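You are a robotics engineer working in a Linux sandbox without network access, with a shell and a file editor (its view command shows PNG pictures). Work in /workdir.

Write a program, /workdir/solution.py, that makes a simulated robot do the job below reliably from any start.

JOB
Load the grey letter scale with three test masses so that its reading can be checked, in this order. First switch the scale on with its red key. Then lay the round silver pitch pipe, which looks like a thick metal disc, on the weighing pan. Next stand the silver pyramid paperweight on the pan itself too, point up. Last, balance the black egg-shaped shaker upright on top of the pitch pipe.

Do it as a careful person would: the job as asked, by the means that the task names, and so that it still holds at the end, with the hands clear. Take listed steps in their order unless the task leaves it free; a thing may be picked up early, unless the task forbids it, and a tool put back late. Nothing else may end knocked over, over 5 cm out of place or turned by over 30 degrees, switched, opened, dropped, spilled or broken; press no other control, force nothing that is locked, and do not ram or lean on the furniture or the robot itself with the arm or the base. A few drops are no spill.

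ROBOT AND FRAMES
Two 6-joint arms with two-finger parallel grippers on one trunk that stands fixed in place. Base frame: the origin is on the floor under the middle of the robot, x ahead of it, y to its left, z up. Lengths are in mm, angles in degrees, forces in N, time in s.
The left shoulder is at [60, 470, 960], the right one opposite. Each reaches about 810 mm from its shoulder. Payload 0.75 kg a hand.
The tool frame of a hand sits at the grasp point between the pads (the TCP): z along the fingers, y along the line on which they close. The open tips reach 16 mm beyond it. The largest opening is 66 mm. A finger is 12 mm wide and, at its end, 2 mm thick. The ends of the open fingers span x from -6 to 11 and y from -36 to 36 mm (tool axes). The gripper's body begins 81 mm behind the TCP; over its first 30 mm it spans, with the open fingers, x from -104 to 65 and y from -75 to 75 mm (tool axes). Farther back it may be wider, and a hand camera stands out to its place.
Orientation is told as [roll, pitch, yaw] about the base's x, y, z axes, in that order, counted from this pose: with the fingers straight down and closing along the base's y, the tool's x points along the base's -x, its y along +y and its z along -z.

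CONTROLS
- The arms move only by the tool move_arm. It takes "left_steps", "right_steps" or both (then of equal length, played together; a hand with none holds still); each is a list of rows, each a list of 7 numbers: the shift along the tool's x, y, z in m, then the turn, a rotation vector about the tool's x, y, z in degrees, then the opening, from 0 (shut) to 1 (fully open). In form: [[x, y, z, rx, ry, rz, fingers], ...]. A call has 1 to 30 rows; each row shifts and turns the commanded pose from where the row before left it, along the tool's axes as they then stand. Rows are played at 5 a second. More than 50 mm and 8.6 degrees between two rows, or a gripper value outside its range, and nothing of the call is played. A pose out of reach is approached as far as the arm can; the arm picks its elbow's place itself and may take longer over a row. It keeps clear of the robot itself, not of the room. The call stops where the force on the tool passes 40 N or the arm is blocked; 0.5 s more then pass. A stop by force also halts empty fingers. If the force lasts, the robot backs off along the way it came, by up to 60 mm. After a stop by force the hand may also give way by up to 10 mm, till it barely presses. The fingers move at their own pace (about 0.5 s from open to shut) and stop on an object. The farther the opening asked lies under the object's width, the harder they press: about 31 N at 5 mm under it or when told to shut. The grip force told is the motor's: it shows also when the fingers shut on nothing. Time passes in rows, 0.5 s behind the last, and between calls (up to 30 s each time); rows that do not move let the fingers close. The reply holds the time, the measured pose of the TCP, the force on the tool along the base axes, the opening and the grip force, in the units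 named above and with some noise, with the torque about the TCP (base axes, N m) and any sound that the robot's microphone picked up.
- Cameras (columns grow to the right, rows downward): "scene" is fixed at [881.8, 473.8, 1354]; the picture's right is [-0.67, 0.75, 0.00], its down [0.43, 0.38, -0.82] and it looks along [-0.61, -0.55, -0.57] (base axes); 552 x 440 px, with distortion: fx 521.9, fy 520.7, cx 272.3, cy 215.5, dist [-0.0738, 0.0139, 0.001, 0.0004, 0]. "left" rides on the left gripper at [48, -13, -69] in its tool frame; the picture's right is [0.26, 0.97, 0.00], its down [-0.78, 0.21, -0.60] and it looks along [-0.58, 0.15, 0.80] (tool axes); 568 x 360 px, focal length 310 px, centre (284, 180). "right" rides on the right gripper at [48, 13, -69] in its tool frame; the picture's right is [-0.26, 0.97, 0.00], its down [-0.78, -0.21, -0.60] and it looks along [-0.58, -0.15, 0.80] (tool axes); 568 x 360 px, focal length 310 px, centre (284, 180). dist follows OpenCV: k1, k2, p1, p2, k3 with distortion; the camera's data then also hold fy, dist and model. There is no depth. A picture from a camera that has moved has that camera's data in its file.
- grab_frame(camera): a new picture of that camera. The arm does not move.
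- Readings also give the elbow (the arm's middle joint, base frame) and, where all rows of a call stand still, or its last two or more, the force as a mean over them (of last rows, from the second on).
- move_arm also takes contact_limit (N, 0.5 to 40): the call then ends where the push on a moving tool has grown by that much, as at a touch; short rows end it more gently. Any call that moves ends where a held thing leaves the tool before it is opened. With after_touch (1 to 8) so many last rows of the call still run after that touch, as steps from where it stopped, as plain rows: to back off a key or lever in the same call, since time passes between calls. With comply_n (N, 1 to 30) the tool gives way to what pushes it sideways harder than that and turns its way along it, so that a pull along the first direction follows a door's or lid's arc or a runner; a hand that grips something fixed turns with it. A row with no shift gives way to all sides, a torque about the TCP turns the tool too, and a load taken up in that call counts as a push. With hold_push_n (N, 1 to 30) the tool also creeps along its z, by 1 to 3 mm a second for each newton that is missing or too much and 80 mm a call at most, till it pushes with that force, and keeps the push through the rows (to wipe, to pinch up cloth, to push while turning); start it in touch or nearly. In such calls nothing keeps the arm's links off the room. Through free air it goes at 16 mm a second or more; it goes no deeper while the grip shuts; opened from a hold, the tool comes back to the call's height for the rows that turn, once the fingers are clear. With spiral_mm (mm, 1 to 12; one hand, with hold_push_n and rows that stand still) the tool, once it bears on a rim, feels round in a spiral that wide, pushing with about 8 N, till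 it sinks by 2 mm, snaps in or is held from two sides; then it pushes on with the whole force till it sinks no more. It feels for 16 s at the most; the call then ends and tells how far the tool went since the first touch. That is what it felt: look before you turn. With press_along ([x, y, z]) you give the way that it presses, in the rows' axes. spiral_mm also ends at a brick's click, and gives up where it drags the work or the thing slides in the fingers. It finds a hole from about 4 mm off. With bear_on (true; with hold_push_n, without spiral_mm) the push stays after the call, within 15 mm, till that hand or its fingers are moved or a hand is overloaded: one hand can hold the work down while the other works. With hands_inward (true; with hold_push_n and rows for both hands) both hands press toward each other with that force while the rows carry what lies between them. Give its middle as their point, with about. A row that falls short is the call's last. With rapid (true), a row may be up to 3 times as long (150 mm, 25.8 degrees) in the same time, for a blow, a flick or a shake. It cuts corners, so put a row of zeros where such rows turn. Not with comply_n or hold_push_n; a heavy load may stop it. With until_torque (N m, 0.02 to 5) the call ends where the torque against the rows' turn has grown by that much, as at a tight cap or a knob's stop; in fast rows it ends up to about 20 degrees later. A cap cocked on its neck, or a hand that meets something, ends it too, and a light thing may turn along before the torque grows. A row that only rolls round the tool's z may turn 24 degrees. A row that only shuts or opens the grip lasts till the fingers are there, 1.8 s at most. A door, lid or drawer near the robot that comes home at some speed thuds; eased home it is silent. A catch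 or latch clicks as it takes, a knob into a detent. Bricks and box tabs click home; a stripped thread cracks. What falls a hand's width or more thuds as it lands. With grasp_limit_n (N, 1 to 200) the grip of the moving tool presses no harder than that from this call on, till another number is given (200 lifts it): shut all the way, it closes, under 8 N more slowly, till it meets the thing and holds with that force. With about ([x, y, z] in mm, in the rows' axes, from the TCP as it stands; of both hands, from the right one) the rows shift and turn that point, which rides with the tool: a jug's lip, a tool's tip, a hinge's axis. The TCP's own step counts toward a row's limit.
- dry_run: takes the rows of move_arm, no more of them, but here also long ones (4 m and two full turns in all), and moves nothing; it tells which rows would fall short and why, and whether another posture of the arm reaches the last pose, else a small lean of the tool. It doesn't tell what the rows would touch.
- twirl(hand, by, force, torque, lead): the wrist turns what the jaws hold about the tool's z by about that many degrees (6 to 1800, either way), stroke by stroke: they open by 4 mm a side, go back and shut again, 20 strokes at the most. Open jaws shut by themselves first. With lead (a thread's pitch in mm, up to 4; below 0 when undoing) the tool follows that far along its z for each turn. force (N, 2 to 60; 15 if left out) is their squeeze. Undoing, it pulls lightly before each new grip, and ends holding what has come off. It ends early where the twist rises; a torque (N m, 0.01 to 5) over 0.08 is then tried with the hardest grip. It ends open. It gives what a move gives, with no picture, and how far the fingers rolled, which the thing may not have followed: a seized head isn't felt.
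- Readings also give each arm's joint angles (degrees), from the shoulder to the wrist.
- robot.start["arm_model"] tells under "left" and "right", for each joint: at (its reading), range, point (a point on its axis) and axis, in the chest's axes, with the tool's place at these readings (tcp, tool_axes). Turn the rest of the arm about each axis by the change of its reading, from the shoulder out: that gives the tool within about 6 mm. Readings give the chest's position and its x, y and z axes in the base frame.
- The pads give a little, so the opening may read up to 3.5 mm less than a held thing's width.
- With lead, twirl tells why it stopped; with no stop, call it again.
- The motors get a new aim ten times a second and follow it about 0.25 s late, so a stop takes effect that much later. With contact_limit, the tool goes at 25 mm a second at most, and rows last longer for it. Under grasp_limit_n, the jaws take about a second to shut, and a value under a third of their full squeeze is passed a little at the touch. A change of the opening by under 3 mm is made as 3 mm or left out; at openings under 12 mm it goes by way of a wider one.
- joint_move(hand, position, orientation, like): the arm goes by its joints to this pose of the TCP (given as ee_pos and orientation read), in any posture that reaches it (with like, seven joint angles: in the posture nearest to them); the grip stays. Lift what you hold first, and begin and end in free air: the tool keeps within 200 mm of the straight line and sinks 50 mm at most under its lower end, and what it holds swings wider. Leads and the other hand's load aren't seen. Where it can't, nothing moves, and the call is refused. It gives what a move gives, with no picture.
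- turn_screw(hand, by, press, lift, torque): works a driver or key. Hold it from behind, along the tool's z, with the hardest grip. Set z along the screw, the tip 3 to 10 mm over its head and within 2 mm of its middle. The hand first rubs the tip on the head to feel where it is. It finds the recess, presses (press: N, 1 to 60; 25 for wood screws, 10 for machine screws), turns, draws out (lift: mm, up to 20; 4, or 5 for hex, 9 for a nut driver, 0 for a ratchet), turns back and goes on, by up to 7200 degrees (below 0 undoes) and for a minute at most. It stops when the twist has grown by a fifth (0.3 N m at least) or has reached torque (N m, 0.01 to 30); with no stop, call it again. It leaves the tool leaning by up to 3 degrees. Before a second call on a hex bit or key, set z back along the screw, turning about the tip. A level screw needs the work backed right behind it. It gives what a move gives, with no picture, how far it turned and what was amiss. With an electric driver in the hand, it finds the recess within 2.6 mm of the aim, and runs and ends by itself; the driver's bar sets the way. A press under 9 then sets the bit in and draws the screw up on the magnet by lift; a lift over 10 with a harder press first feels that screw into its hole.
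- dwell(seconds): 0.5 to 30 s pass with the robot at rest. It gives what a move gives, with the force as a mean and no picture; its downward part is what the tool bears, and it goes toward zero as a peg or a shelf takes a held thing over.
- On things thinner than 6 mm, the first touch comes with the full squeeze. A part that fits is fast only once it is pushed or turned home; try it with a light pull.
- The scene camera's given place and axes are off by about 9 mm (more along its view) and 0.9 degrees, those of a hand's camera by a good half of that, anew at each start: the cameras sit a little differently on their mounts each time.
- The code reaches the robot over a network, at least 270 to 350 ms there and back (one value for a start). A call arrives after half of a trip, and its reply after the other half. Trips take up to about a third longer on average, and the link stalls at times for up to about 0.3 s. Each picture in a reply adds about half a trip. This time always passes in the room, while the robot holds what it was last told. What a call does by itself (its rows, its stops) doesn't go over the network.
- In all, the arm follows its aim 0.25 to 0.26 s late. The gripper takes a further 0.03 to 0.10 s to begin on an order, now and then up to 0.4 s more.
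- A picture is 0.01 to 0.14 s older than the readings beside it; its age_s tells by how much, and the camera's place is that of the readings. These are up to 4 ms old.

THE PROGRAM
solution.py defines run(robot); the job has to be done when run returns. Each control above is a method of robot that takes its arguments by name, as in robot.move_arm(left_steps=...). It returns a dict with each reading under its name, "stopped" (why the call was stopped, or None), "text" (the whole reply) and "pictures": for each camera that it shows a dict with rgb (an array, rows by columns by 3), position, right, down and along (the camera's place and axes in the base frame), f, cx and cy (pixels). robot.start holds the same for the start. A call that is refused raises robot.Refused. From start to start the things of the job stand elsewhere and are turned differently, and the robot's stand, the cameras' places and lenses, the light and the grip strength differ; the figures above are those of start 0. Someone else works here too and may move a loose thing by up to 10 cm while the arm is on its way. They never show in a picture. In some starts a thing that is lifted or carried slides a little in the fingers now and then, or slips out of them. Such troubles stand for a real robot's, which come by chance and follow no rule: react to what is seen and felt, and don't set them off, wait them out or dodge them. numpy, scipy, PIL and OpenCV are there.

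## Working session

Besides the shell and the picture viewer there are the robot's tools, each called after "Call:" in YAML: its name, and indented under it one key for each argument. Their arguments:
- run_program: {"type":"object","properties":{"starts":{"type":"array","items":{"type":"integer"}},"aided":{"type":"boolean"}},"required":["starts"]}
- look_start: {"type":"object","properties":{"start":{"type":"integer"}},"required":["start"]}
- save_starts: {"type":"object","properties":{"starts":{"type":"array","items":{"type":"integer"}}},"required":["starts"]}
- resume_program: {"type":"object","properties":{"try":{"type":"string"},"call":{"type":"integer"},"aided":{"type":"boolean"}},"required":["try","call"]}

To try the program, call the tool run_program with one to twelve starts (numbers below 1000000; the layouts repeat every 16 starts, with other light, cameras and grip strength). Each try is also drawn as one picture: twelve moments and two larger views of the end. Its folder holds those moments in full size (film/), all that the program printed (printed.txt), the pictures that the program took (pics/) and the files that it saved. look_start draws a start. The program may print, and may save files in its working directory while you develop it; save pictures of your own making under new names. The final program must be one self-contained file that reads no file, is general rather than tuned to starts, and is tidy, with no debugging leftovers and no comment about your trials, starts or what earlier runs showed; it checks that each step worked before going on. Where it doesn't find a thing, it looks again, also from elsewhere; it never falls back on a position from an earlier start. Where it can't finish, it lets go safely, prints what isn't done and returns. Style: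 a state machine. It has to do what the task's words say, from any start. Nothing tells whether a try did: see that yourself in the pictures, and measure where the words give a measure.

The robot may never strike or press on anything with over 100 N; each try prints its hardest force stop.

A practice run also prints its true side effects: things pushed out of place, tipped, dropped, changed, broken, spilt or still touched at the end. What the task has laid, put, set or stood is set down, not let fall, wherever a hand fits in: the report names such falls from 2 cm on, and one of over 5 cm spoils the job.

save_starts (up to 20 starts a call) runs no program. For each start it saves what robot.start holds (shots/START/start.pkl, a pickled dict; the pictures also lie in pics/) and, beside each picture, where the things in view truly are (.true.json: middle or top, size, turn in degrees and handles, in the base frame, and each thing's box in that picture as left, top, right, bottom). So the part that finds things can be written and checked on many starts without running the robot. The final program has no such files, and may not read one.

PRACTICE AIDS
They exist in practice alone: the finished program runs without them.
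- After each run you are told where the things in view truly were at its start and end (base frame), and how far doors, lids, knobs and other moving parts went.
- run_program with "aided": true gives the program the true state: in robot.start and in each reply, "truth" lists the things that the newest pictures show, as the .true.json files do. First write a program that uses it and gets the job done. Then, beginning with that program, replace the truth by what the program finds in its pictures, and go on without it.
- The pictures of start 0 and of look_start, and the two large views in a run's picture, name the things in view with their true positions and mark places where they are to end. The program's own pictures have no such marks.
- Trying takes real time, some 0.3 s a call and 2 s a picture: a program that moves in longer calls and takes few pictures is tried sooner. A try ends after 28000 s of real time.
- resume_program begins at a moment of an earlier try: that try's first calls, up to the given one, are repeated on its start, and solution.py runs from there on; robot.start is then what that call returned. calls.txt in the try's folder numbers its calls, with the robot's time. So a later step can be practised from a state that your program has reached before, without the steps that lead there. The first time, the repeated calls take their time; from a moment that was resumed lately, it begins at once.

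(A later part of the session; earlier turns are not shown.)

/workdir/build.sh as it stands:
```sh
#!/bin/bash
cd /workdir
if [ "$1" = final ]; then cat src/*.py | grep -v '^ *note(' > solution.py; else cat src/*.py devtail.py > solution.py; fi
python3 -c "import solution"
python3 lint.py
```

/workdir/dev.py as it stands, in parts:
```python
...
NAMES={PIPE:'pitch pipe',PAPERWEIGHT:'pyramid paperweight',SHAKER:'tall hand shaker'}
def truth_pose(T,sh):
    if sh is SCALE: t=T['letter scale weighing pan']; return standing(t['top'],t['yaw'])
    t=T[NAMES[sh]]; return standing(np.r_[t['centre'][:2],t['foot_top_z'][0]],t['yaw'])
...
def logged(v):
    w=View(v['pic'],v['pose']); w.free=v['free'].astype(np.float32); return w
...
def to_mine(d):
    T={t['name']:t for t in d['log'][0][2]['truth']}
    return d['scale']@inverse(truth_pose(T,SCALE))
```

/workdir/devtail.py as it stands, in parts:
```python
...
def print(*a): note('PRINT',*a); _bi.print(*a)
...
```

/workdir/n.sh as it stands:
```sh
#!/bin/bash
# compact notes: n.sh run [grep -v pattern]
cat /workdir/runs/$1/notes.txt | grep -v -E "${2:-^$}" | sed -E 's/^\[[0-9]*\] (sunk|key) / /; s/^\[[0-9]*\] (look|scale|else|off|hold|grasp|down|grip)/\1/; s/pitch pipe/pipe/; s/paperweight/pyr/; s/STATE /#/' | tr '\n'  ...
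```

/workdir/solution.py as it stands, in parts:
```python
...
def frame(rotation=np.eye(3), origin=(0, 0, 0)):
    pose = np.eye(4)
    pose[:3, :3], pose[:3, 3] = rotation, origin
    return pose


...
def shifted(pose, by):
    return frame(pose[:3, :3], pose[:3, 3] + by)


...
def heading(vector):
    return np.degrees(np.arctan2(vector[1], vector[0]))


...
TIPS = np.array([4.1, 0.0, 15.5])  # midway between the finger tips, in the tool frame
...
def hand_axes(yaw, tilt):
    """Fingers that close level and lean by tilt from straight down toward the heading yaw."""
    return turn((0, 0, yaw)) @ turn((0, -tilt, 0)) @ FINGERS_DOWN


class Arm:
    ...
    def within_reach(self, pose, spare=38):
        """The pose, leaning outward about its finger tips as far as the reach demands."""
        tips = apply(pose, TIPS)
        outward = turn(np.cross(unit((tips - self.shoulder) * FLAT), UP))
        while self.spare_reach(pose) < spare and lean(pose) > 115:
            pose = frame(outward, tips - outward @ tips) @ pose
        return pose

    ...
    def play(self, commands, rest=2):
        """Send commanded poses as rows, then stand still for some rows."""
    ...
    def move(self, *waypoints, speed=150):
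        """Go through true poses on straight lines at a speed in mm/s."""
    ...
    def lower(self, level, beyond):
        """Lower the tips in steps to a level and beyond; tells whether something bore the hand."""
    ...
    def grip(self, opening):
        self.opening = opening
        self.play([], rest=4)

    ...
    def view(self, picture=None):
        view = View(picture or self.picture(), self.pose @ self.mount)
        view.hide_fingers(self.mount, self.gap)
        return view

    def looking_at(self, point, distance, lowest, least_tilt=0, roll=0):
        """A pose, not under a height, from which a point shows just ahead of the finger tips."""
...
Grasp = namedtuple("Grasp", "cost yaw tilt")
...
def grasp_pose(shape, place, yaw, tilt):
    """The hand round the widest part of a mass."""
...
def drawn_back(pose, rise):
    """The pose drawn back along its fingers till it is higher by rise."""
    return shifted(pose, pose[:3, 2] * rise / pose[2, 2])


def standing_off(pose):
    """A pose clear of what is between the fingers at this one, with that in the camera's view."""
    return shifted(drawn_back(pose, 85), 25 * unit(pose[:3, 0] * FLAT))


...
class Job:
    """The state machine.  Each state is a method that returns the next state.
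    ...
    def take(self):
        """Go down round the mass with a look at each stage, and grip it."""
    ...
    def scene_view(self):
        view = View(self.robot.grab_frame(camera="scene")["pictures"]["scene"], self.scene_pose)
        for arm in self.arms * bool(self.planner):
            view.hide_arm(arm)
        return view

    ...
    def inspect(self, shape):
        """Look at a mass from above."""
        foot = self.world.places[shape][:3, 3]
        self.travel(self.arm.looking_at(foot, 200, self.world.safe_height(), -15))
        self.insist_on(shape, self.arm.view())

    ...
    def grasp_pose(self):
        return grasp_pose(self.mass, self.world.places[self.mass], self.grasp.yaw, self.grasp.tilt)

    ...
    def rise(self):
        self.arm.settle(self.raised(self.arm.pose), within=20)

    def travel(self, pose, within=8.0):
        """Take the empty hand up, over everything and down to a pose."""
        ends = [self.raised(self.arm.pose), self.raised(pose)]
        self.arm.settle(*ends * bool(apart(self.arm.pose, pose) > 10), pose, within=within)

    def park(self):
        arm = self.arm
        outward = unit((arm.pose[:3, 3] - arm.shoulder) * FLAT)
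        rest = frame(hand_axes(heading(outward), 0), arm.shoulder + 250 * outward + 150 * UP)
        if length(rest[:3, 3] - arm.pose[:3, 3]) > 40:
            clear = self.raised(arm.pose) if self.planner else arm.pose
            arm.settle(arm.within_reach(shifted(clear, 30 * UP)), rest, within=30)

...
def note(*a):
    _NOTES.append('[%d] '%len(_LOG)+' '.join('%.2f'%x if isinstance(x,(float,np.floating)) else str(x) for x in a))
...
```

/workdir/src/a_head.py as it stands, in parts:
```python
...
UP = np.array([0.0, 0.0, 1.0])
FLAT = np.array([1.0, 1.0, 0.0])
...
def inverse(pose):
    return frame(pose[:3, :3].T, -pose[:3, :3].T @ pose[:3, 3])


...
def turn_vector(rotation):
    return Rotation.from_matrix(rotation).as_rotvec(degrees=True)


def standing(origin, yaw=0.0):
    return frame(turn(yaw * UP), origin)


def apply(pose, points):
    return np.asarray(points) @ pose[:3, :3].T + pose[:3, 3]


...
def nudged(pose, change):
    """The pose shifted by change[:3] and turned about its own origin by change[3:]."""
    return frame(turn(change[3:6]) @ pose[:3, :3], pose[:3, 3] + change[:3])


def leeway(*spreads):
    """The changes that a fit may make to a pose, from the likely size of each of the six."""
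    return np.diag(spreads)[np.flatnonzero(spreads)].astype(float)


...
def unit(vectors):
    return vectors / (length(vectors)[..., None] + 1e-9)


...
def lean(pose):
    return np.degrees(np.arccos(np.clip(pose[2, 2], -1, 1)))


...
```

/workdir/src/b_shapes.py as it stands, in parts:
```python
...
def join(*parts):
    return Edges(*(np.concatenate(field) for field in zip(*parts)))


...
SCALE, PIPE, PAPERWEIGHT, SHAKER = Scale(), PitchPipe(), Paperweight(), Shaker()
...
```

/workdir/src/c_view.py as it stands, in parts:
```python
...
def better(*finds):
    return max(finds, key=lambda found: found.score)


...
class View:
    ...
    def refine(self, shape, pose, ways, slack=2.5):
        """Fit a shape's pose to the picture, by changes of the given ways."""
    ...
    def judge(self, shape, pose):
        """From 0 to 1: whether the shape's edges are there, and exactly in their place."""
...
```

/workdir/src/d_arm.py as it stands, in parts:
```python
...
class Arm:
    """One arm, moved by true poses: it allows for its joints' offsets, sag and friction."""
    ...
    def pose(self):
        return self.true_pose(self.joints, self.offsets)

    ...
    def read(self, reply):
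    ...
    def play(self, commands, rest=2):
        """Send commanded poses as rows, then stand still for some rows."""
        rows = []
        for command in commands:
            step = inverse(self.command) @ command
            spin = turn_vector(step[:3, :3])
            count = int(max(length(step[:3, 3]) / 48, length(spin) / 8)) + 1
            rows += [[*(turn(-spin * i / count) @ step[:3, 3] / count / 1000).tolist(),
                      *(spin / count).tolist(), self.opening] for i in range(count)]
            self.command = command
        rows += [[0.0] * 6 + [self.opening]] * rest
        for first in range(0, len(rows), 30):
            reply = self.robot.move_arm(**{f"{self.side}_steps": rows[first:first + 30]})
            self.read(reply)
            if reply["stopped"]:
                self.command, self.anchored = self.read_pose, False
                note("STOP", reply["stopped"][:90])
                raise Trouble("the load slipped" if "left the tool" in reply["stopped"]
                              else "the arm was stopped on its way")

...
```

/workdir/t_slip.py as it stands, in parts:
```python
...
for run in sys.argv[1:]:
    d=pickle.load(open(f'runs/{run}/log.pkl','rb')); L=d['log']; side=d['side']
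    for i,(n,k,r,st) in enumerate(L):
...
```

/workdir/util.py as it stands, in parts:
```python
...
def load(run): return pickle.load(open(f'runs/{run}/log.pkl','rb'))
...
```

```bash
cd /workdir && cat > t_off.py <<'E'
from dev import *
class R: pass
for run in sys.argv[1:]:
    d=pickle.load(open(f'runs/{run}/log.pkl','rb')); M=to_mine(d); L=d['log']; side=d['side']
    r=R(); r.start=L[0][2]; arm=Arm(r,side)
    idx=[i for i,l in enumerate(L) if l[3] and l[3]['mass']=='shaker' and l[3]['held'] is not None and l[0]=='move_arm']
    v=[v for v in d['views'] if v['call']<=idx[-1]][-1]
    P=M@truth_pose(v['truth'],PIPE); Pb=v['places']['pitch pipe']
    out=[]
    for i in (idx[0],v['call']-3,idx[-1],idx[-1]+1,idx[-1]+2):
        while L[i][0]!='move_arm': i-=1
        arm.read(L[i][2]); arm.offsets=L[i][3]['off']; held=L[min(i,idx[-1])][3]['held']
        T={t['name']:t for t in L[i][2]['truth']}
        if NAMES[SHAKER] not in T: out.append('-'); continue
        S=M@truth_pose(T,SHAKER); b=apply(arm.pose@held,[0,0,34])
        out.append('b%s t%s %d'%((b-Pb[:3,3])[:2].round(1),(S-P)[:2,3].round(1),T[NAMES[SHAKER]].get('tilt',0)))
    print(run,'pipe err',(Pb-P)[:2,3].round(1),'tilt %.0f'%(180-lean(arm.pose)),' | '.join(out[1:]).replace('  ',' '))
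E
OMP_NUM_THREADS=1 python3 t_off.py 015_start22 015_start19 014_start10 015_start6 015_start16 014_start33 015_start20; ./n.sh 015_start22 "TEXT|look|sunk|key|off|scale" | cut -c1-3000
```

```text
015_start22 pipe err [-0.2  0.1] tilt 30 b[-1.6 -0.8] t[-3. 1.] 11 | b[ 1.1 -0.5] t[0. 1.] 10 | b[ 1.2 -0.5] t[ 7. -6.] 0 | b[-34.1 33.9] t[ 7. -6.] 0
015_start19 pipe err [-0.7  0.8] tilt 31 b[ 2. -0.7] t[ 3. -0.9] 0 | b[3.5 0.7] t[5. 1.1] 0 | b[3.9 0.6] t[5. 0.1] 0 | b[-45.8 -8.2] t[5. 0.1] 0
014_start10 pipe err [-0.1 -0.3] tilt 15 b[-0.3 0.4] t[ 0. -1.] 4 | b[ 2.5 -2.2] t[ 2.1 -3. ] 4 | b[-0.2 0. ] t[5. 0.1] 0 | b[-15.2 14.4] t[5. 0.1] 0
015_start6 pipe err [-0.2  0.8] tilt 34 b[ 0.6 -0.6] t[ 3. -1.] 0 | b[ 1.3 -1. ] t[ 4. -2.] 0 | b[ 1.2 -0.6] t[ 4. -2.] 0 | b[-37.9 36.9] t[ 4. -2.] 0
015_start16 pipe err [-0.1 -0.3] tilt 21 b[-1.5 0.3] t[-1. -0.] 0 | b[ 1.8 -1.1] t[ 3. -1.] 0 | b[0.3 0.4] t[ 3. -1.] 0 | b[-19.9 24.2] t[ 3. -1.] 0
014_start33 pipe err [-0.4 -1. ] tilt 1 b[-1.2 -0.6] t[-1. -1.] 0 | b[ 1.5 -1. ] t[ 2. -1.] 0 | b[ 1.1 -0.1] t[ 2. -1.] 0 | b[0.9 1.2] t[ 2. -1.] 0
015_start20 pipe err [0.  0.4] tilt 12 b[-0. -0.5] t[0. 1.] 0 | b[1. 0.9] t[1. 2.] 0 | b[1.2 0.4] t[1. 2.] 0 | b[-16.5 -3.6] t[1. 2.] 0
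[1] #make_room;[6] #calibrate;[16] calib [0. 0.1 -0.2 0.2 -0.2 1.9 -0.4 -0.2 -0.9] 0.17 [-6.5 -3.4 9. ];[16] #survey;[18] shaker 0.98 [492.4 179.9 809.8];[18] pyr 0.97 [660.1 95. 809.5];[18] pipe 0.70 [319.7 22.5 809.8];[18] #choose;[18] #switch_on;[20] display 0.98 0.01;[27] pressed [1.1 0.7 -1.3];[32] display 0.98 1.12;[32] #choose;[32] #approach;grasp pipe [31 -60 30];grasp pipe [31 -60 30];[35] #take;else 0.52 [57.9 52.9 1. ];[37] PRINT Setback: the pipe is not to be seen where it was;[37] #recover;[39] #choose;[39] #seek;[41] seek 0.79 [380. 74.1 809.7];[41] #choose;[41] #approach;grasp pipe [31 -51 30];grasp pipe [31 -51 30];[44] #take;down [0.3 -0.4 0.8];grip 58.50 0.85 [-0.3 0.5 1. ];[52] #carry;hold 58.50 0.86 0.86 0.0 [82 -173 14];hold 58.50 0.81 0.81 -0.0 [84 -146 12];hold 58.50 0.83 0.83 -0.0 [88 -120 12];hold 58.50 0.82 0.82 0.0 [90 -91 12];hold 58.50 0.77 0.77 -0.0 [73 -69 13];hold 58.50 0.72 0.72 -0.0 [57 -47 13];hold 58.50 0.83 0.83 0.0 [40 -24 13];[67] #set_down;[74] placed [0.6 -0.5 -1.6];[78] #choose;[78] #approach;grasp pyr [118 -67 51];grasp pyr [160 -67 51];[81] #take;down [0.8 0.5 0. ];grip 54.80 0.82 [0.9 1.4 0.8];[96] #carry;hold 54.80 0.85 0.85 -0.0 [-135 -1 8];hold 54.80 0.77 0.77 0.0 [-104 -8 15];[102] STOP stopped in row 5 (left hand): the held thing left the tool; the commanded pose is now the ;[102] PRINT Setback: the load slipped;[102] #recover;[102] BIG SLIDE 28.80 32.05;[102] #carry;hold 28.50 0.30 0.30 -0.5 [-71 -14 21];hold 27.90 0.31 0.31 -0.1 [-79 -14 15];hold 27.90 0.28 0.25 -1.1 [-106 -7 13];hold 27.90 0.27 0.27 0.1 [-134 -1 12];hold 27.90 0.29 0.29 0.1 [-136 -1 -17];[114] #set_down;[123] placed [-0. -1.5 -9.8];[128] PRINT Setback: the pyr was put back for a new grip;[128] #recover;[130] #choose;[130] #approach;grasp pyr [164 -67 51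];grasp pyr [174 -68 51];[134] #take;down [-0.2 -0.2 -2.2];grip 54.60 0.79 [0.5 0.6 0.2];[146] #carry;hold 54.70 0.85 0.85 -0.1 [-133 2 12];hold 54.70 0.75 0.75 -0.1 [-101 -7 11];hold 54.70 0.79 0.79 -0.1 [-69 -16 13];hold 54.70 0.82 0.82 -0.1 [-42 -24 13];[155] #set_down;[161] placed [-1.9 -0. 0.7];[166] #choose;[168] #approach;grasp shaker [38 -34 30];grasp shaker [38 -34 30];[171] #take;down [-0.7 0. -0.6];grip 52.80 0.63 [0.2 -0.5 -0.1];[178] #carry;hold 53.00 0.67 0.75 -1.1 [-70 -177 16];hold 53.00 0.61 0.68 -1.2 [-56 -150 10];hold 53.00 0.59 0.64 -1.1 [-41 -121 13];hold 53.00 0.51 0.59 -1.2 [-26 -94 29];hold 53.00 0.66 0.73 -1.0 [-3 -73 28];hold 53.00 0.64 0.71 -0.9 [20 -49 28];hold 53.00 0.64 0.69 -1.0 [45 -25 30];[192] #set_down;[198] placed [0.9 -0.5 1.7];[202] #choose;[202] #final_check;[204] display 0.91 1.01;[208] #finish;
```

```bash
cd /workdir && cat > tmp/k.py <<'E'
from dev import *
import os
for run in sorted(os.listdir('runs')):
    if run<'013' or not os.path.exists(f'runs/{run}/log.pkl'): continue
    d=pickle.load(open(f'runs/{run}/log.pkl','rb')); L=d['log']; side=d['side']
    idx=[i for i,l in enumerate(L) if l[3] and l[3]['mass']=='shaker' and l[3]['held'] is not None and l[0]=='move_arm']
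    if not idx: continue
    o=[]
    for i in range(idx[0]-3,idx[-1]+2):
        if L[i][0]!='move_arm': continue
        t={t['name']:t for t in L[i][2]['truth']}.get(NAMES[SHAKER]); o.append(t and t.get('tilt'))
    print(run,'hand tilt %.0f'%(180-lean(L[idx[0]][3]['cmd'])),'gap',L[idx[0]][2][side+'_finger_gap'],'F',L[idx[0]][2][side+'_grip_force'],*o)
E
OMP_NUM_THREADS=1 python3 - < tmp/k.py; cat views.py; python3 - <<'E'
import pickle
d=pickle.load(open('/workdir/runs/015_start22/log.pkl','rb'))
print([(i,v['call'],v['by'][1]) for i,v in enumerate(d['views']) if 170<v['call']<186])
E
```

```text
013_start1 hand tilt 5 gap 52.1 F 24.2 0 0 0 0 0 0 0 0 0 0 0 0 0 0 0 0
013_start13 hand tilt 29 gap 52.2 F 30.0 0 0 0 1 0 0 0 0 1 0 0 0 0 0 0
013_start14 hand tilt 10 gap 52.6 F 33.2 0 0 0 0 0 1 0 1 0 0 1 0 0 0 0 0
013_start2 hand tilt 4 gap 51.7 F 33.3 0 0 0 0 0 0 0 0 0 0 0 0 0 0 0
013_start3 hand tilt 32 gap 53.2 F 32.9 0 0 1 0 1 0 0 0 0 0 0 0 0 0 0 0 0 0 1 1 0
014_start10 hand tilt 21 gap 52.7 F 32.7 0 0 4 3 4 4 4 4 4 4 4 4 4 4 4 0
014_start23 hand tilt 16 gap 52.6 F 33.0 0 0 1 0 0 0 1 0 0 1 0 0 1 0 0 0 0
014_start33 hand tilt 5 gap 51.1 F 22.8 0 0 0 0 0 0 0 0 0 0 0 0 0 0 0 0
014_start5 hand tilt 3 gap 51.5 F 32.7 0 0 0 1 0 1 0 0 1 0 0 0 0 0 0 0
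015_start12 hand tilt 11 gap 52.1 F 32.9 0 0 1 0 0 1 1 1 1 1 1 1 0 0 0 0 0
015_start16 hand tilt 24 gap 52.4 F 33.3 0 0 0 0 0 0 0 0 0 0 0 0 0 0 0 0
015_start18 hand tilt 4 gap 52.0 F 32.7 0 0 0 0 0 0 0 0 0 0 0 0 0 0 0
015_start19 hand tilt 32 gap 53.0 F 32.4 0 0 2 1 0 0 0 0 0 0 0 0 0 0 1 1 0 0 0 0 0
015_start20 hand tilt 13 gap 52.6 F 30.0 0 0 1 0 0 0 0 0 0 0 0 0 0 0 0
015_start22 hand tilt 33 gap 53.0 F 32.7 0 0 12 11 11 11 11 11 11 11 10 10 10 0
015_start24 hand tilt 7 gap 52.2 F 25.1 0 0 0 0 0 0 0 0 1 1 0 0 0 0
015_start6 hand tilt 36 gap 53.0 F 25.5 0 0 1 0 0 0 0 0 0 0 1 0 0 0
# usage: views.py run firstcall lastcall [cols] [scale]
import sys
from util import *
d=load(sys.argv[1]); a,b=int(sys.argv[2]),int(sys.argv[3])
V=[v for v in d['views'] if a<=v['call']<=b]
g=lambda im:(255*(im/255.)**.7)
sheet([g(v['pic']['rgb']) for v in V],int(sys.argv[4]) if len(sys.argv)>4 else 3,scale=float(sys.argv[5]) if len(sys.argv)>5 else .8,labels=['%d %s'%(v['call'],v['by'][1]) for v in V])
[(74, 171, 'approach'), (75, 173, 'take'), (76, 175, 'take'), (77, 178, 'take'), (78, 180, 'has_slid'), (79, 182, 'has_slid'), (80, 184, 'has_slid')]
```

```bash
cd /workdir && OMP_NUM_THREADS=1 python3 views.py 015_start22 175 180 3 0.8
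```

```text
(no output)
```

View /workdir/tmp/a.png

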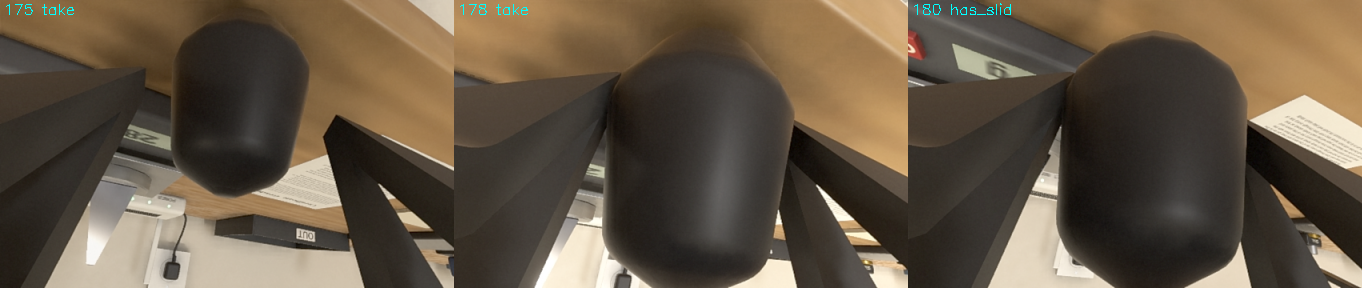

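```bash
cd /workdir && cat > tmp/k.py <<'E'
from dev import *
import os
for run in sorted(os.listdir('runs')):
    if run<'013' or not os.path.exists(f'runs/{run}/log.pkl'): continue
    d=pickle.load(open(f'runs/{run}/log.pkl','rb')); L=d['log']; side=d['side']
    V=[v for v in d['views'] if v['mass']=='shaker' and v['by'][1]=='has_slid']
    if not V: continue
    o=[]
    for v in (V[0],V[1],V[-1]):
        w=logged(v); hand=w.pose@inverse(d['mount']); held=L[v['call']-1][3]['held']; b=hand@held
        ax=unit(hand[:3,1]*FLAT); c=20.5*UP
        def about(a,s): return s*np.r_[np.radians(np.cross(a,-c)),a]
        ways=np.vstack([leeway(1.5,1.5,2,0,0,0),about(ax,8),about(np.cross(UP,ax),4)])
        best=better(*(w.refine(SHAKER,nudged(b,about(ax,a)),ways,2) for a in (0,-10,10)))
        f=w.refine(SHAKER,b,ways,3)
        tv=lambda p:(turn_vector(p[:3,:3]@b[:3,:3].T)@np.c_[ax,np.cross(UP,ax)]).round(0).astype(int)
        o.append('%.2f>%.2f %s %.2f %s t%d'%(w.judge(SHAKER,b),f.score,tv(f.pose),best.score,tv(best.pose),v['truth'][NAMES[SHAKER]]['tilt']))
    print(run[4:],' | '.join(o))
E
OMP_NUM_THREADS=1 python3 - < tmp/k.py
```

```text
start1 0.89>0.92 [-6  0] 0.88 [-4  0] t0 | 0.86>0.89 [-6 -1] 0.90 [-7 -1] t0 | 0.85>0.90 [-5  0] 0.90 [-6  0] t0
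start13 0.77>0.92 [4 0] 0.94 [5 0] t0 | 0.75>0.86 [ 4 -1] 0.89 [ 5 -1] t1 | 0.77>0.84 [2 0] 0.85 [2 1] t1
start14 0.81>0.82 [-4  0] 0.85 [-15  -2] t0 | 0.82>0.85 [-5 -1] 0.85 [-17  -2] t0 | 0.82>0.83 [-6 -1] 0.83 [-6 -1] t1
start2 0.83>0.84 [-6 -1] 0.83 [-6 -1] t0 | 0.83>0.82 [-5  0] 0.83 [-13  -1] t0 | 0.80>0.84 [-6 -1] 0.87 [ 0 -1] t0
start3 0.78>0.86 [ 3 -1] 0.86 [ 3 -1] t1 | 0.73>0.83 [ 3 -1] 0.83 [ 3 -1] t0 | 0.76>0.87 [ 4 -1] 0.88 [ 4 -1] t0
start10 0.42>0.81 [-13  -2] 0.81 [-13  -2] t4 | 0.77>0.91 [-6 -4] 0.89 [-5 -4] t3 | 0.69>0.90 [-8 -3] 0.89 [-7 -3] t4
start23 0.80>0.81 [-2  1] 0.84 [-11   0] t0 | 0.78>0.81 [-5  0] 0.85 [-10   0] t0 | 0.85>0.85 [-5  0] 0.85 [-5  0] t0
start33 0.92>0.95 [-4  0] 0.95 [-4  0] t0 | 0.96>0.98 [-4  0] 0.98 [-4  0] t0 | 0.91>0.89 [ 0 -1] 0.91 [-1  0] t0
start5 0.87>0.98 [-7  0] 0.97 [-7  0] t0 | 0.87>0.97 [-7  0] 0.97 [-7  0] t1 | 0.86>0.92 [-6  0] 0.91 [-6  0] t0
start12 0.83>0.87 [ 3 -1] 0.87 [ 3 -1] t0 | 0.80>0.87 [ 3 -1] 0.87 [ 5 -1] t0 | 0.88>0.91 [-1 -1] 0.89 [-1 -1] t1
start16 0.81>0.82 [0 0] 0.83 [5 0] t0 | 0.82>0.84 [0 0] 0.87 [-2  0] t0 | 0.89>0.90 [1 1] 0.90 [1 1] t0
start18 0.75>0.84 [-5 -1] 0.85 [-5 -1] t0 | 0.80>0.86 [-6 -1] 0.86 [-6 -1] t0 | 0.80>0.82 [-4 -1] 0.82 [-12  -2] t0
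start19 0.67>0.89 [ 4 -1] 0.89 [ 5 -1] t0 | 0.70>0.90 [5 0] 0.90 [5 0] t0 | 0.70>0.87 [ 4 -1] 0.87 [ 5 -1] t0
start20 0.85>0.95 [-8  0] 0.95 [-8  0] t0 | 0.84>0.93 [-7  0] 0.93 [-8  0] t0 | 0.87>0.94 [-7  0] 0.94 [-7  0] t0
start22 0.62>0.76 [-3  0] 0.80 [-8  2] t12 | 0.59>0.73 [-4  0] 0.81 [-11   1] t11 | 0.65>0.79 [-3  1] 0.86 [-11   0] t11
start24 0.79>0.89 [-7  0] 0.89 [-7  0] t0 | 0.79>0.86 [-7  0] 0.86 [-7  0] t0 | 0.78>0.88 [-7  1] 0.88 [-7  1] t1
start6 0.87>0.91 [ 3 -1] 0.91 [ 3 -1] t1 | 0.81>0.83 [ 1 -1] 0.84 [-1 -1] t0 | 0.91>0.92 [2 0] 0.93 [2 0] t0
```

```bash
cd /workdir && cat > tmp/k.py <<'E'
from dev import *
class R: pass
for run in ['015_start22','014_start10','015_start6']:
    d=pickle.load(open(f'runs/{run}/log.pkl','rb')); L=d['log']; side=d['side']; M=to_mine(d)
    r=R(); r.start=L[0][2]; arm=Arm(r,side)
    idx=[i for i,l in enumerate(L) if l[3] and l[3]['mass']=='shaker' and l[3]['held'] is not None and l[0]=='move_arm']
    for i in range(idx[0]-5,idx[0]+1):
        if L[i][0]!='move_arm': continue
        arm.read(L[i][2]); arm.offsets=L[i][3]['off']
        t={t['name']:t for t in L[i][2]['truth']}.get(NAMES[SHAKER]); F=standing((0,0,0),arm.yaw)
        if i==idx[0]-5: c0=apply(M,t['centre']); c0[2]=d['scale'][2,3]-33
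        print(run,i,'tips',((arm.tips-c0)@F[:3,:3]).round(1),'centre',((apply(M,t['centre'])-c0)@F[:3,:3]).round(1),'gap',arm.gap,{k:v for k,v in t.items() if k in('yaw','tilt','size','foot_top_z')})
E
OMP_NUM_THREADS=1 python3 - < tmp/k.py
```

```text
015_start22 173 tips [-10.2  -0.3  39.4] centre [ 0.  0. 34.] gap 65.9 {'size': [55.0, 55.0, 68.0], 'yaw': -106.0, 'tilt': 0, 'foot_top_z': [810.0, 878.0]}
015_start22 175 tips [ 3.7 -0.8 12.1] centre [ 0.  0. 34.] gap 65.9 {'size': [55.0, 55.0, 68.0], 'yaw': -106.0, 'tilt': 0, 'foot_top_z': [810.0, 878.0]}
015_start22 176 tips [ 5.1 -0.4 12.5] centre [ 1.4 -0.3 34. ] gap 52.8 {'size': [55.0, 55.0, 68.0], 'yaw': -106.0, 'tilt': 0, 'foot_top_z': [810.0, 878.0]}
015_start22 178 tips [ 5.4 -1.5 60.6] centre [-1.7 -1.1 81. ] gap 53.0 {'size': [55.0, 55.0, 68.0], 'yaw': -106.0, 'tilt': 12, 'foot_top_z': [851.0, 931.0]}
014_start10 108 tips [-4.5  0.2 36.5] centre [ 0.  0. 34.] gap 66.0 {'size': [55.0, 55.0, 68.0], 'yaw': -13.0, 'tilt': 0, 'foot_top_z': [808.0, 876.0]}
014_start10 110 tips [ 2.7 -0.2 12. ] centre [ 0.  0. 34.] gap 66.0 {'size': [55.0, 55.0, 68.0], 'yaw': -13.0, 'tilt': 0, 'foot_top_z': [808.0, 876.0]}
014_start10 111 tips [ 4.1 -0.1 12.1] centre [ 0.9  0.4 34. ] gap 52.8 {'size': [55.0, 55.0, 68.0], 'yaw': -13.0, 'tilt': 0, 'foot_top_z': [808.0, 876.0]}
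014_start10 113 tips [ 2.8 -0.1 57.8] centre [-0.9 -0.4 77. ] gap 52.7 {'size': [55.0, 55.0, 68.0], 'yaw': -13.0, 'tilt': 4, 'foot_top_z': [849.0, 921.0]}
015_start6 124 tips [-9.1  0.1 37.5] centre [ 0.  0. 34.] gap 65.8 {'size': [55.0, 55.0, 68.0], 'yaw': -106.0, 'tilt': 0, 'foot_top_z': [800.0, 868.0]}
015_start6 126 tips [ 2.4 -0.1 13.2] centre [ 0.  0. 34.] gap 65.8 {'size': [55.0, 55.0, 68.0], 'yaw': -106.0, 'tilt': 0, 'foot_top_z': [800.0, 868.0]}
015_start6 127 tips [ 3.  -0.3 13.6] centre [ 1.4 -0.3 35. ] gap 53.0 {'size': [55.0, 55.0, 68.0], 'yaw': -106.0, 'tilt': 0, 'foot_top_z': [800.0, 869.0]}
015_start6 129 tips [ 2.7 -0.2 59.7] centre [ 0.  0. 81.] gap 53.0 {'size': [55.0, 55.0, 68.0], 'yaw': -106.0, 'tilt': 1, 'foot_top_z': [847.0, 915.0]}
```

```bash
cd /workdir && cat > hack_knock.py <<'E'

def _knock(self,angle,dist=50):
    arm,world=self.arm,self.world
    foot=world.places[SHAKER][:3,3]; d=standing((0,0,0),angle)[:3,0]
    axes=hand_axes(heading(foot-arm.shoulder),0)
    pose=arm.within_reach(frame(axes,foot+50*UP-50*d-axes@TIPS))
    arm.opening=0.0; self.travel(pose); arm.move(shifted(pose,dist*d),speed=60); self.rise(); arm.grip(1.0)
    arm.play([],rest=10)
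    t=_TRUTH['tall hand shaker']; note('KNOCKED',angle,t['centre'],t['tilt'])
E
cat > hack1.py <<'E'

def _choose(self):
    arm,world=self.arm,self.world
    self.inspect(SHAKER); foot=world.places[SHAKER][:3,3]
    _knock(self,{'left':150,'right':60}[arm.side])
    self.mass=SHAKER
    for dist,tilt,roll in((220,-15,0),(200,20,0),(140,0,40),(130,30,-40)):
        t=_TRUTH['tall hand shaker']; note(t)
        self.travel(arm.looking_at(np.array(t['centre'],float),dist,world.desk+85,tilt,roll)); arm.view()
    self.park(); self.scene_view()
Job.choose=_choose
E
./build.sh; cat hack_knock.py hack1.py >> solution.py; python3 -c "import solution"
```

```text
name trouble 1097
unused set()
long [] lines 1495
```

Call:
run_program:
  starts: [18,15]
  aided: true

```text
start 18: the program ran to its end; ended at 75 s after 34 calls; force stops 0; side effects: none; picture: runs/016_start18/film.png
truly, at the start (base frame, mm): letter scale power key middle [400.0, 130.0, 818.0], slid to -0.0 (shut 0.0, open 3.0); pitch pipe middle [350.0, 20.0, 802.0], turned 36.0 degrees; letter scale weighing pan top [496.0, 97.0, 827.0], turned -129.0 degrees; pyramid paperweight middle [584.0, 194.0, 830.0], turned -48.0 degrees; tall hand shaker middle [395.0, 268.0, 828.0], turned 170.0 degrees; letter scale tare key middle [382.0, 108.0, 818.0], slid to -0.0 (shut 0.0, open 3.0); letter scale pan middle [496.0, 97.0, 825.0], slid to -0.0 (shut -1.0, open 6.0); letter scale middle [476.0, 113.0, 805.0], turned -129.0 degrees; internet router pairing key middle [638.0, -32.0, 828.0], slid to -0.0 (shut 0.0, open 3.0); letter scale cord middle [625.0, -142.0, 810.0]; internet router power switch middle [664.0, -53.0, 831.0], turned to 24.0 degrees (shut 0.0, open 24.0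); certificate middle [617.0, 334.0, 794.0], its own corners [[583.0, 458.0, 794.0], [489.0, 344.0, 794.0], [651.0, 210.0, 795.0], [745.0, 324.0, 794.0]], 100% lying open; internet router right aerial middle [712.0, -111.0, 876.0], turned to 0.0 degrees (shut 0.0, open 80.0); internet router middle [716.0, -5.0, 810.0], turned -129.0 degrees; paper shredder start key middle [235.0, -271.0, 676.0], slid to -0.0 (shut 0.0, open 3.0); paper shredder feed lid middle [392.0, -321.0, 680.0], turned to -0.0 degrees (shut 0.0, open 95.0)
truly, at the end (base frame, mm): letter scale power key middle [400.0, 130.0, 818.0], slid to -0.0 (shut 0.0, open 3.0); pitch pipe middle [350.0, 20.0, 802.0], turned 36.0 degrees; letter scale weighing pan top [496.0, 97.0, 827.0], turned -129.0 degrees; pyramid paperweight middle [584.0, 194.0, 830.0], turned -48.0 degrees; tall hand shaker middle [379.0, 279.0, 828.0], turned 172.0 degrees; letter scale tare key middle [382.0, 108.0, 818.0], slid to -0.0 (shut 0.0, open 3.0); letter scale middle [476.0, 113.0, 805.0], turned -129.0 degrees; letter scale pan middle [496.0, 97.0, 825.0], slid to -0.0 (shut -1.0, open 6.0); paper shredder power switch middle [191.0, -325.0, 679.0], turned to -0.0 degrees (shut 0.0, open 24.0); paper shredder start key middle [235.0, -271.0, 676.0], slid to -0.0 (shut 0.0, open 3.0)
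truly, parts that move: letter scale power key slides from 0 (shut) to 3 (open) mm: -0 at the start, -0 to -0 on the way, -0 at the end; letter scale tare key slides from 0 (shut) to 3 (open) mm: -0 at the start, -0 to -0 on the way, -0 at the end; letter scale pan slides from -1 (shut) to 6 (open) mm: -0 at the start, -0 to -0 on the way, -0 at the end; internet router pairing key slides from 0 (shut) to 3 (open) mm: -0 at the start, -0 to -0 on the way, -0 at the end; internet router power switch turns from 0 (shut) to 24 (open) degrees: 24 at the start, 24 to 24 on the way, 24 at the end; internet router right aerial turns from 0 (shut) to 80 (open) degrees: 0 at the start, 0 to 0 on the way, 0 at the end; paper shredder start key slides from 0 (shut) to 3 (open) mm: -0 at the start, -0 to -0 on the way, -0 at the end; paper shredder feed lid turns from 0 (shut) to 95 (open) degrees: -0 at the start, -0 to -0 on the way, -0 at the end
Not done: the letter scale is not switched on; the pitch pipe is not on the pan; the paperweight is not on the pan; the shaker is not on the pitch pipe; the last look has not confirmed the load

start 15: the program ran to its end; ended at 76 s after 33 calls; force stops 0; side effects: none; picture: runs/016_start15/film.png
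truly, at the start (base frame, mm): letter scale power key middle [394.0, -167.0, 823.0], slid to -0.0 (shut 0.0, open 3.0); pitch pipe middle [266.0, -197.0, 807.0], turned 99.0 degrees; letter scale weighing pan top [433.0, -260.0, 832.0], turned -178.0 degrees; pyramid paperweight middle [578.0, -290.0, 835.0], turned -13.0 degrees; tall hand shaker middle [467.0, -78.0, 833.0], turned 14.0 degrees; letter scale tare key middle [366.0, -168.0, 823.0], slid to -0.0 (shut 0.0, open 3.0); letter scale plug middle [330.0, -645.0, 929.0], turned -178.0 degrees; internet router right aerial middle [421.0, -560.0, 881.0], turned to 0.0 degrees (shut 0.0, open 80.0); letter scale middle [432.0, -235.0, 810.0], turned -178.0 degrees; internet router pairing key middle [432.0, -452.0, 833.0], slid to -0.0 (shut 0.0, open 3.0); internet router power switch middle [433.0, -486.0, 836.0], turned to 24.0 degrees (shut 0.0, open 24.0); letter scale pan middle [433.0, -260.0, 830.0], slid to -0.0 (shut -1.0, open 6.0); work room light switch middle [131.0, -665.0, 1159.0], turned to 24.0 degrees (shut 0.0, open 24.0); letter scale cord middle [340.0, -515.0, 815.0]; internet router middle [503.0, -492.0, 815.0], turned -178.0 degrees; internet router left aerial middle [591.0, -553.0, 881.0], turned to 0.0 degrees (shut 0.0, open 80.0)
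truly, at the end (base frame, mm): letter scale power key middle [394.0, -167.0, 823.0], slid to -0.0 (shut 0.0, open 3.0); pitch pipe middle [266.0, -197.0, 807.0], turned 99.0 degrees; letter scale weighing pan top [433.0, -260.0, 832.0], turned -178.0 degrees; pyramid paperweight middle [578.0, -290.0, 835.0], turned -13.0 degrees; tall hand shaker middle [482.0, -55.0, 833.0], turned 14.0 degrees; letter scale tare key middle [366.0, -168.0, 823.0], slid to -0.0 (shut 0.0, open 3.0); letter scale pan middle [433.0, -260.0, 830.0], slid to -0.0 (shut -1.0, open 6.0); letter scale middle [432.0, -235.0, 810.0], turned -178.0 degrees; internet router pairing key middle [432.0, -452.0, 833.0], slid to -0.0 (shut 0.0, open 3.0); work room light switch middle [131.0, -665.0, 1159.0], turned to 24.0 degrees (shut 0.0, open 24.0); letter scale cord middle [340.0, -515.0, 815.0]; internet router power switch middle [433.0, -486.0, 836.0], turned to 24.0 degrees (shut 0.0, open 24.0); internet router right aerial middle [421.0, -560.0, 881.0], turned to 0.0 degrees (shut 0.0, open 80.0); letter scale plug middle [330.0, -645.0, 929.0], turned -178.0 degrees; internet router middle [503.0, -492.0, 815.0], turned -178.0 degrees
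truly, parts that move: letter scale power key slides from 0 (shut) to 3 (open) mm: -0 at the start, -0 to -0 on the way, -0 at the end; letter scale tare key slides from 0 (shut) to 3 (open) mm: -0 at the start, -0 to -0 on the way, -0 at the end; internet router right aerial turns from 0 (shut) to 80 (open) degrees: 0 at the start, 0 to 0 on the way, 0 at the end; internet router pairing key slides from 0 (shut) to 3 (open) mm: -0 at the start, -0 to -0 on the way, -0 at the end; internet router power switch turns from 0 (shut) to 24 (open) degrees: 24 at the start, 24 to 24 on the way, 24 at the end; letter scale pan slides from -1 (shut) to 6 (open) mm: -0 at the start, -0 to -0 on the way, -0 at the end; work room light switch turns from 0 (shut) to 24 (open) degrees: 24 at the start, 24 to 24 on the way, 24 at the end; internet router left aerial turns from 0 (shut) to 80 (open) degrees: 0 at the start, 0 to 0 on the way, 0 at the end
Not done: the letter scale is not switched on; the pitch pipe is not on the pan; the paperweight is not on the pan; the shaker is not on the pitch pipe; the last look has not confirmed the load
```

```bash
cd /workdir && cat exp_lean.py | head -40; cat > tmp/k.py <<'E'
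import pickle,glob
for f in sorted(glob.glob('runs/*/log.pkl')):
    d=pickle.load(open(f,'rb')); L=d['log'] if isinstance(d,dict) else d
    o=[]
    for l in L:
        r=l[2] if len(l)>2 else {}
        t={t['name']:t for t in (r.get('truth') or [])}.get('tall hand shaker') if isinstance(r,dict) else None
        if t and t.get('tilt',0)>12: 
            e=(t['tilt'],t['centre'],t['foot_top_z'][0])
            if e not in o: o.append(e)
    if o: print(f,o[:8])
E
python3 - < tmp/k.py
```

```text
def _exp(self):
    self.find_scale(); self.calibrate(); arm=self.arm
    p=np.array([750.,-230,self.desk]); yaw=heading(p-arm.shoulder)
    for t in (48,55,62,70,80):
        axes=hand_axes(yaw,t); pose=frame(axes,p-axes@TIPS)
        b=carried(pose,self.planner.hand); low=self.desk-(b[:,2]-b[:,3]).min()
        top=shifted(pose,(low+25)*UP)
        if t==48: self.travel(top)
        else: arm.settle(shifted(top,20*UP),top)
        arm.touch_down(70)
        P=arm.pose; cam=(P@arm.mount)[:3,3]; b=carried(P,self.planner.hand)
        print(t,'tilt %.1f tips %.1f lens %.1f model low %.1f wrist %.1f'%(180-lean(P),arm.tips[2]-self.desk,cam[2]-self.desk,(b[:,2]-b[:,3]).min()-self.desk,apply(P,arm.wrist)[2]-self.desk))
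        arm.view(); self.scene_view()
        arm.move(shifted(arm.pose,50*UP))
    print(arm.mount[:3,3])
Job.run=_exp
runs/009_start10/log.pkl [(57, [499.0, 71.0, 873.0], 828.0), (70, [500.0, 71.0, 868.0], 826.0), (71, [500.0, 71.0, 868.0], 826.0), (73, [501.0, 71.0, 868.0], 827.0), (74, [500.0, 72.0, 868.0], 827.0), (67, [497.0, 74.0, 870.0], 828.0)]
```

```bash
cd /workdir && cat > hack_knock.py <<'E'

def _lay(self,t0,t1,dyaw=0):
    arm,world=self.arm,self.world; self.mass=SHAKER
    self.inspect(SHAKER)
    yaw=heading(world.places[SHAKER][:3,3]-arm.shoulder)+dyaw
    self.grasp=Grasp(0,yaw,t0)
    self.travel(arm.within_reach(standing_off(self.grasp_pose())))
    self.take()
    foot=world.places[SHAKER][:3,3]; c=foot+20.5*UP
    R=hand_axes(yaw,t1)@hand_axes(yaw,t0).T
    end=frame(R,c-R@c)@arm.pose
    end=shifted(end,(foot[2]-apply(end@self.held,SHAKER.skin)[:,2].min())*UP)
    arm.move(shifted(arm.pose,20*UP),shifted(end,15*UP),shifted(end,2*UP),speed=60)
    arm.lower(apply(end,TIPS)[2],5)
    a=_TRUTH['tall hand shaker']['tilt']
    self.held=None; arm.grip(1.0); arm.play([],rest=5); b=_TRUTH['tall hand shaker']['tilt']
    arm.move(arm.within_reach(drawn_back(arm.pose,80),12),speed=60); arm.play([],rest=10)
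    t=_TRUTH['tall hand shaker']; note('LAID',t1-t0,a,b,t['tilt'],t['centre'],foot)
E
cat > hack1.py <<'E'

def _choose(self):
    arm,world=self.arm,self.world
    for t0,t1 in {'left':((0,28),(35,0),(0,42),(50,0),(-20,45),(50,-35)),'right':((50,-40),)}[arm.side]:
        _lay(self,t0,t1)
        if _TRUTH['tall hand shaker']['tilt']>10: break
    for dist,tilt,roll in((220,-15,0),(200,20,0),(140,0,40),(130,30,-40)):
        t=_TRUTH['tall hand shaker']; note(t['centre'],t['tilt'],t['yaw'])
        self.travel(arm.looking_at(np.array(t['centre'],float),dist,world.desk+85,tilt,roll)); arm.view()
    self.park(); self.scene_view()
Job.choose=_choose
E
./build.sh; cat hack_knock.py hack1.py >> solution.py; python3 -c "import solution"
```

```text
name trouble 1097
unused set()
long [] lines 1495
```

Call:
run_program:
  starts: [18,15]
  aided: true

```text
start 18: the program ran to its end; ended at 299 s after 162 calls; force stops 0; side effects: shaker tipped; picture: runs/017_start18/film.png
truly, at the start (base frame, mm): letter scale power key middle [400.0, 130.0, 818.0], slid to -0.0 (shut 0.0, open 3.0); pitch pipe middle [350.0, 20.0, 802.0], turned 36.0 degrees; letter scale weighing pan top [496.0, 97.0, 827.0], turned -129.0 degrees; pyramid paperweight middle [584.0, 194.0, 830.0], turned -48.0 degrees; tall hand shaker middle [395.0, 268.0, 828.0], turned 170.0 degrees; letter scale tare key middle [382.0, 108.0, 818.0], slid to -0.0 (shut 0.0, open 3.0); letter scale pan middle [496.0, 97.0, 825.0], slid to -0.0 (shut -1.0, open 6.0); letter scale middle [476.0, 113.0, 805.0], turned -129.0 degrees; internet router pairing key middle [638.0, -32.0, 828.0], slid to -0.0 (shut 0.0, open 3.0); letter scale cord middle [625.0, -142.0, 810.0]; internet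 router power switch middle [664.0, -53.0, 831.0], turned to 24.0 degrees (shut 0.0, open 24.0); certificate middle [617.0, 334.0, 794.0], its own corners [[583.0, 458.0, 794.0], [489.0, 344.0, 794.0], [651.0, 210.0, 795.0], [745.0, 324.0, 794.0]], 100% lying open; internet router right aerial middle [712.0, -111.0, 876.0], turned to 0.0 degrees (shut 0.0, open 80.0); internet router middle [716.0, -5.0, 810.0], turned -129.0 degrees; paper shredder start key middle [235.0, -271.0, 676.0], slid to -0.0 (shut 0.0, open 3.0); paper shredder feed lid middle [392.0, -321.0, 680.0], turned to -0.0 degrees (shut 0.0, open 95.0)
truly, at the end (base frame, mm): letter scale power key middle [400.0, 130.0, 818.0], slid to -0.0 (shut 0.0, open 3.0); pitch pipe middle [350.0, 20.0, 802.0], turned 36.0 degrees; letter scale weighing pan top [496.0, 97.0, 827.0], turned -129.0 degrees; pyramid paperweight middle [584.0, 194.0, 830.0], turned -48.0 degrees; tall hand shaker middle [431.0, 238.0, 831.0], turned -161.0 degrees; letter scale tare key middle [382.0, 108.0, 818.0], slid to -0.0 (shut 0.0, open 3.0); letter scale middle [476.0, 113.0, 805.0], turned -129.0 degrees; paper shredder power switch middle [191.0, -325.0, 679.0], turned to -0.0 degrees (shut 0.0, open 24.0); paper shredder start key middle [235.0, -271.0, 676.0], slid to -0.0 (shut 0.0, open 3.0); letter scale pan middle [496.0, 97.0, 825.0], slid to -0.0 (shut -1.0, open 6.0)
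truly, parts that move: letter scale power key slides from 0 (shut) to 3 (open) mm: -0 at the start, -0 to -0 on the way, -0 at the end; letter scale tare key slides from 0 (shut) to 3 (open) mm: -0 at the start, -0 to -0 on the way, -0 at the end; letter scale pan slides from -1 (shut) to 6 (open) mm: -0 at the start, -0 to -0 on the way, -0 at the end; internet router pairing key slides from 0 (shut) to 3 (open) mm: -0 at the start, -0 to -0 on the way, -0 at the end; internet router power switch turns from 0 (shut) to 24 (open) degrees: 24 at the start, 24 to 24 on the way, 24 at the end; internet router right aerial turns from 0 (shut) to 80 (open) degrees: 0 at the start, 0 to 0 on the way, 0 at the end; paper shredder start key slides from 0 (shut) to 3 (open) mm: -0 at the start, -0 to -0 on the way, -0 at the end; paper shredder feed lid turns from 0 (shut) to 95 (open) degrees: -0 at the start, -0 to -0 on the way, -0 at the end
Setback: a pose is out of reach
Setback: a pose is out of reach
Setback: a pose is out of reach
Not done: the letter scale is not switched on; the pitch pipe is not on the pan; the paperweight is not on the pan; the shaker is not on the pitch pipe; the last look has not confirmed the load

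start 15: the program ran to its end; ended at 128 s after 59 calls; force stops 0; side effects: shaker tipped; picture: runs/017_start15/film.png
truly, at the start (base frame, mm): letter scale power key middle [394.0, -167.0, 823.0], slid to -0.0 (shut 0.0, open 3.0); pitch pipe middle [266.0, -197.0, 807.0], turned 99.0 degrees; letter scale weighing pan top [433.0, -260.0, 832.0], turned -178.0 degrees; pyramid paperweight middle [578.0, -290.0, 835.0], turned -13.0 degrees; tall hand shaker middle [467.0, -78.0, 833.0], turned 14.0 degrees; letter scale tare key middle [366.0, -168.0, 823.0], slid to -0.0 (shut 0.0, open 3.0); letter scale plug middle [330.0, -645.0, 929.0], turned -178.0 degrees; internet router right aerial middle [421.0, -560.0, 881.0], turned to 0.0 degrees (shut 0.0, open 80.0); letter scale middle [432.0, -235.0, 810.0], turned -178.0 degrees; internet router pairing key middle [432.0, -452.0, 833.0], slid to -0.0 (shut 0.0, open 3.0); internet router power switch middle [433.0, -486.0, 836.0], turned to 24.0 degrees (shut 0.0, open 24.0); letter scale pan middle [433.0, -260.0, 830.0], slid to -0.0 (shut -1.0, open 6.0); work room light switch middle [131.0, -665.0, 1159.0], turned to 24.0 degrees (shut 0.0, open 24.0); letter scale cord middle [340.0, -515.0, 815.0]; internet router middle [503.0, -492.0, 815.0], turned -178.0 degrees; internet router left aerial middle [591.0, -553.0, 881.0], turned to 0.0 degrees (shut 0.0, open 80.0)
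truly, at the end (base frame, mm): letter scale power key middle [394.0, -167.0, 823.0], slid to -0.0 (shut 0.0, open 3.0); pitch pipe middle [266.0, -197.0, 807.0], turned 99.0 degrees; letter scale weighing pan top [433.0, -260.0, 832.0], turned -178.0 degrees; pyramid paperweight middle [578.0, -290.0, 835.0], turned -13.0 degrees; tall hand shaker middle [468.0, -69.0, 829.0], turned -15.0 degrees; letter scale tare key middle [366.0, -168.0, 823.0], slid to -0.0 (shut 0.0, open 3.0); letter scale pan middle [433.0, -260.0, 830.0], slid to -0.0 (shut -1.0, open 6.0); letter scale middle [432.0, -235.0, 810.0], turned -178.0 degrees; internet router pairing key middle [432.0, -452.0, 833.0], slid to -0.0 (shut 0.0, open 3.0); letter scale cord middle [340.0, -515.0, 815.0]; work room light switch middle [131.0, -665.0, 1159.0], turned to 24.0 degrees (shut 0.0, open 24.0); internet router power switch middle [433.0, -486.0, 836.0], turned to 24.0 degrees (shut 0.0, open 24.0); internet router right aerial middle [421.0, -560.0, 881.0], turned to 0.0 degrees (shut 0.0, open 80.0); letter scale plug middle [330.0, -645.0, 929.0], turned -178.0 degrees; internet router middle [503.0, -492.0, 815.0], turned -178.0 degrees
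truly, parts that move: letter scale power key slides from 0 (shut) to 3 (open) mm: -0 at the start, -0 to -0 on the way, -0 at the end; letter scale tare key slides from 0 (shut) to 3 (open) mm: -0 at the start, -0 to -0 on the way, -0 at the end; internet router right aerial turns from 0 (shut) to 80 (open) degrees: 0 at the start, 0 to 0 on the way, 0 at the end; internet router pairing key slides from 0 (shut) to 3 (open) mm: -0 at the start, -0 to -0 on the way, -0 at the end; internet router power switch turns from 0 (shut) to 24 (open) degrees: 24 at the start, 24 to 24 on the way, 24 at the end; letter scale pan slides from -1 (shut) to 6 (open) mm: -0 at the start, -0 to -0 on the way, -0 at the end; work room light switch turns from 0 (shut) to 24 (open) degrees: 24 at the start, 24 to 24 on the way, 24 at the end; internet router left aerial turns from 0 (shut) to 80 (open) degrees: 0 at the start, 0 to 0 on the way, 0 at the end
Setback: a pose is out of reach
Not done: the letter scale is not switched on; the pitch pipe is not on the pan; the paperweight is not on the pan; the shaker is not on the pitch pipe; the last look has not confirmed the load
```

```bash
cd /workdir && grep -h -E "LAID|STOP|PRINT" runs/017*/notes.txt | cut -c1-150
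```

```text
[27] PRINT Setback: a pose is out of reach
[49] LAID -90 67 67 67 [468.0, -69.0, 829.0] [454.5 -69.6 798.2]
[60] PRINT Not done: the letter scale is not switched on; the pitch pipe is not on the pan; the paperweight is not on the pan; the shaker is not on th
[37] LAID 28 29 0 0 [409.0, 252.0, 828.0] [407.  273.5 792.9]
[48] PRINT Setback: a pose is out of reach
[69] LAID 28 29 0 0 [416.0, 250.0, 828.0] [422.3 257.9 793.1]
[80] PRINT Setback: a pose is out of reach
[102] LAID 28 29 0 0 [421.0, 247.0, 828.0] [428.1 255.6 793.5]
[111] PRINT Setback: a pose is out of reach
[134] LAID 28 29 0 0 [424.0, 246.0, 828.0] [433.5 252.5 793.1]
[153] LAID -35 40 42 42 [431.0, 238.0, 831.0] [433.7 250.8 792.6]
[163] PRINT Not done: the letter scale is not switched on; the pitch pipe is not on the pan; the paperweight is not on the pan; the shaker is not on t
```

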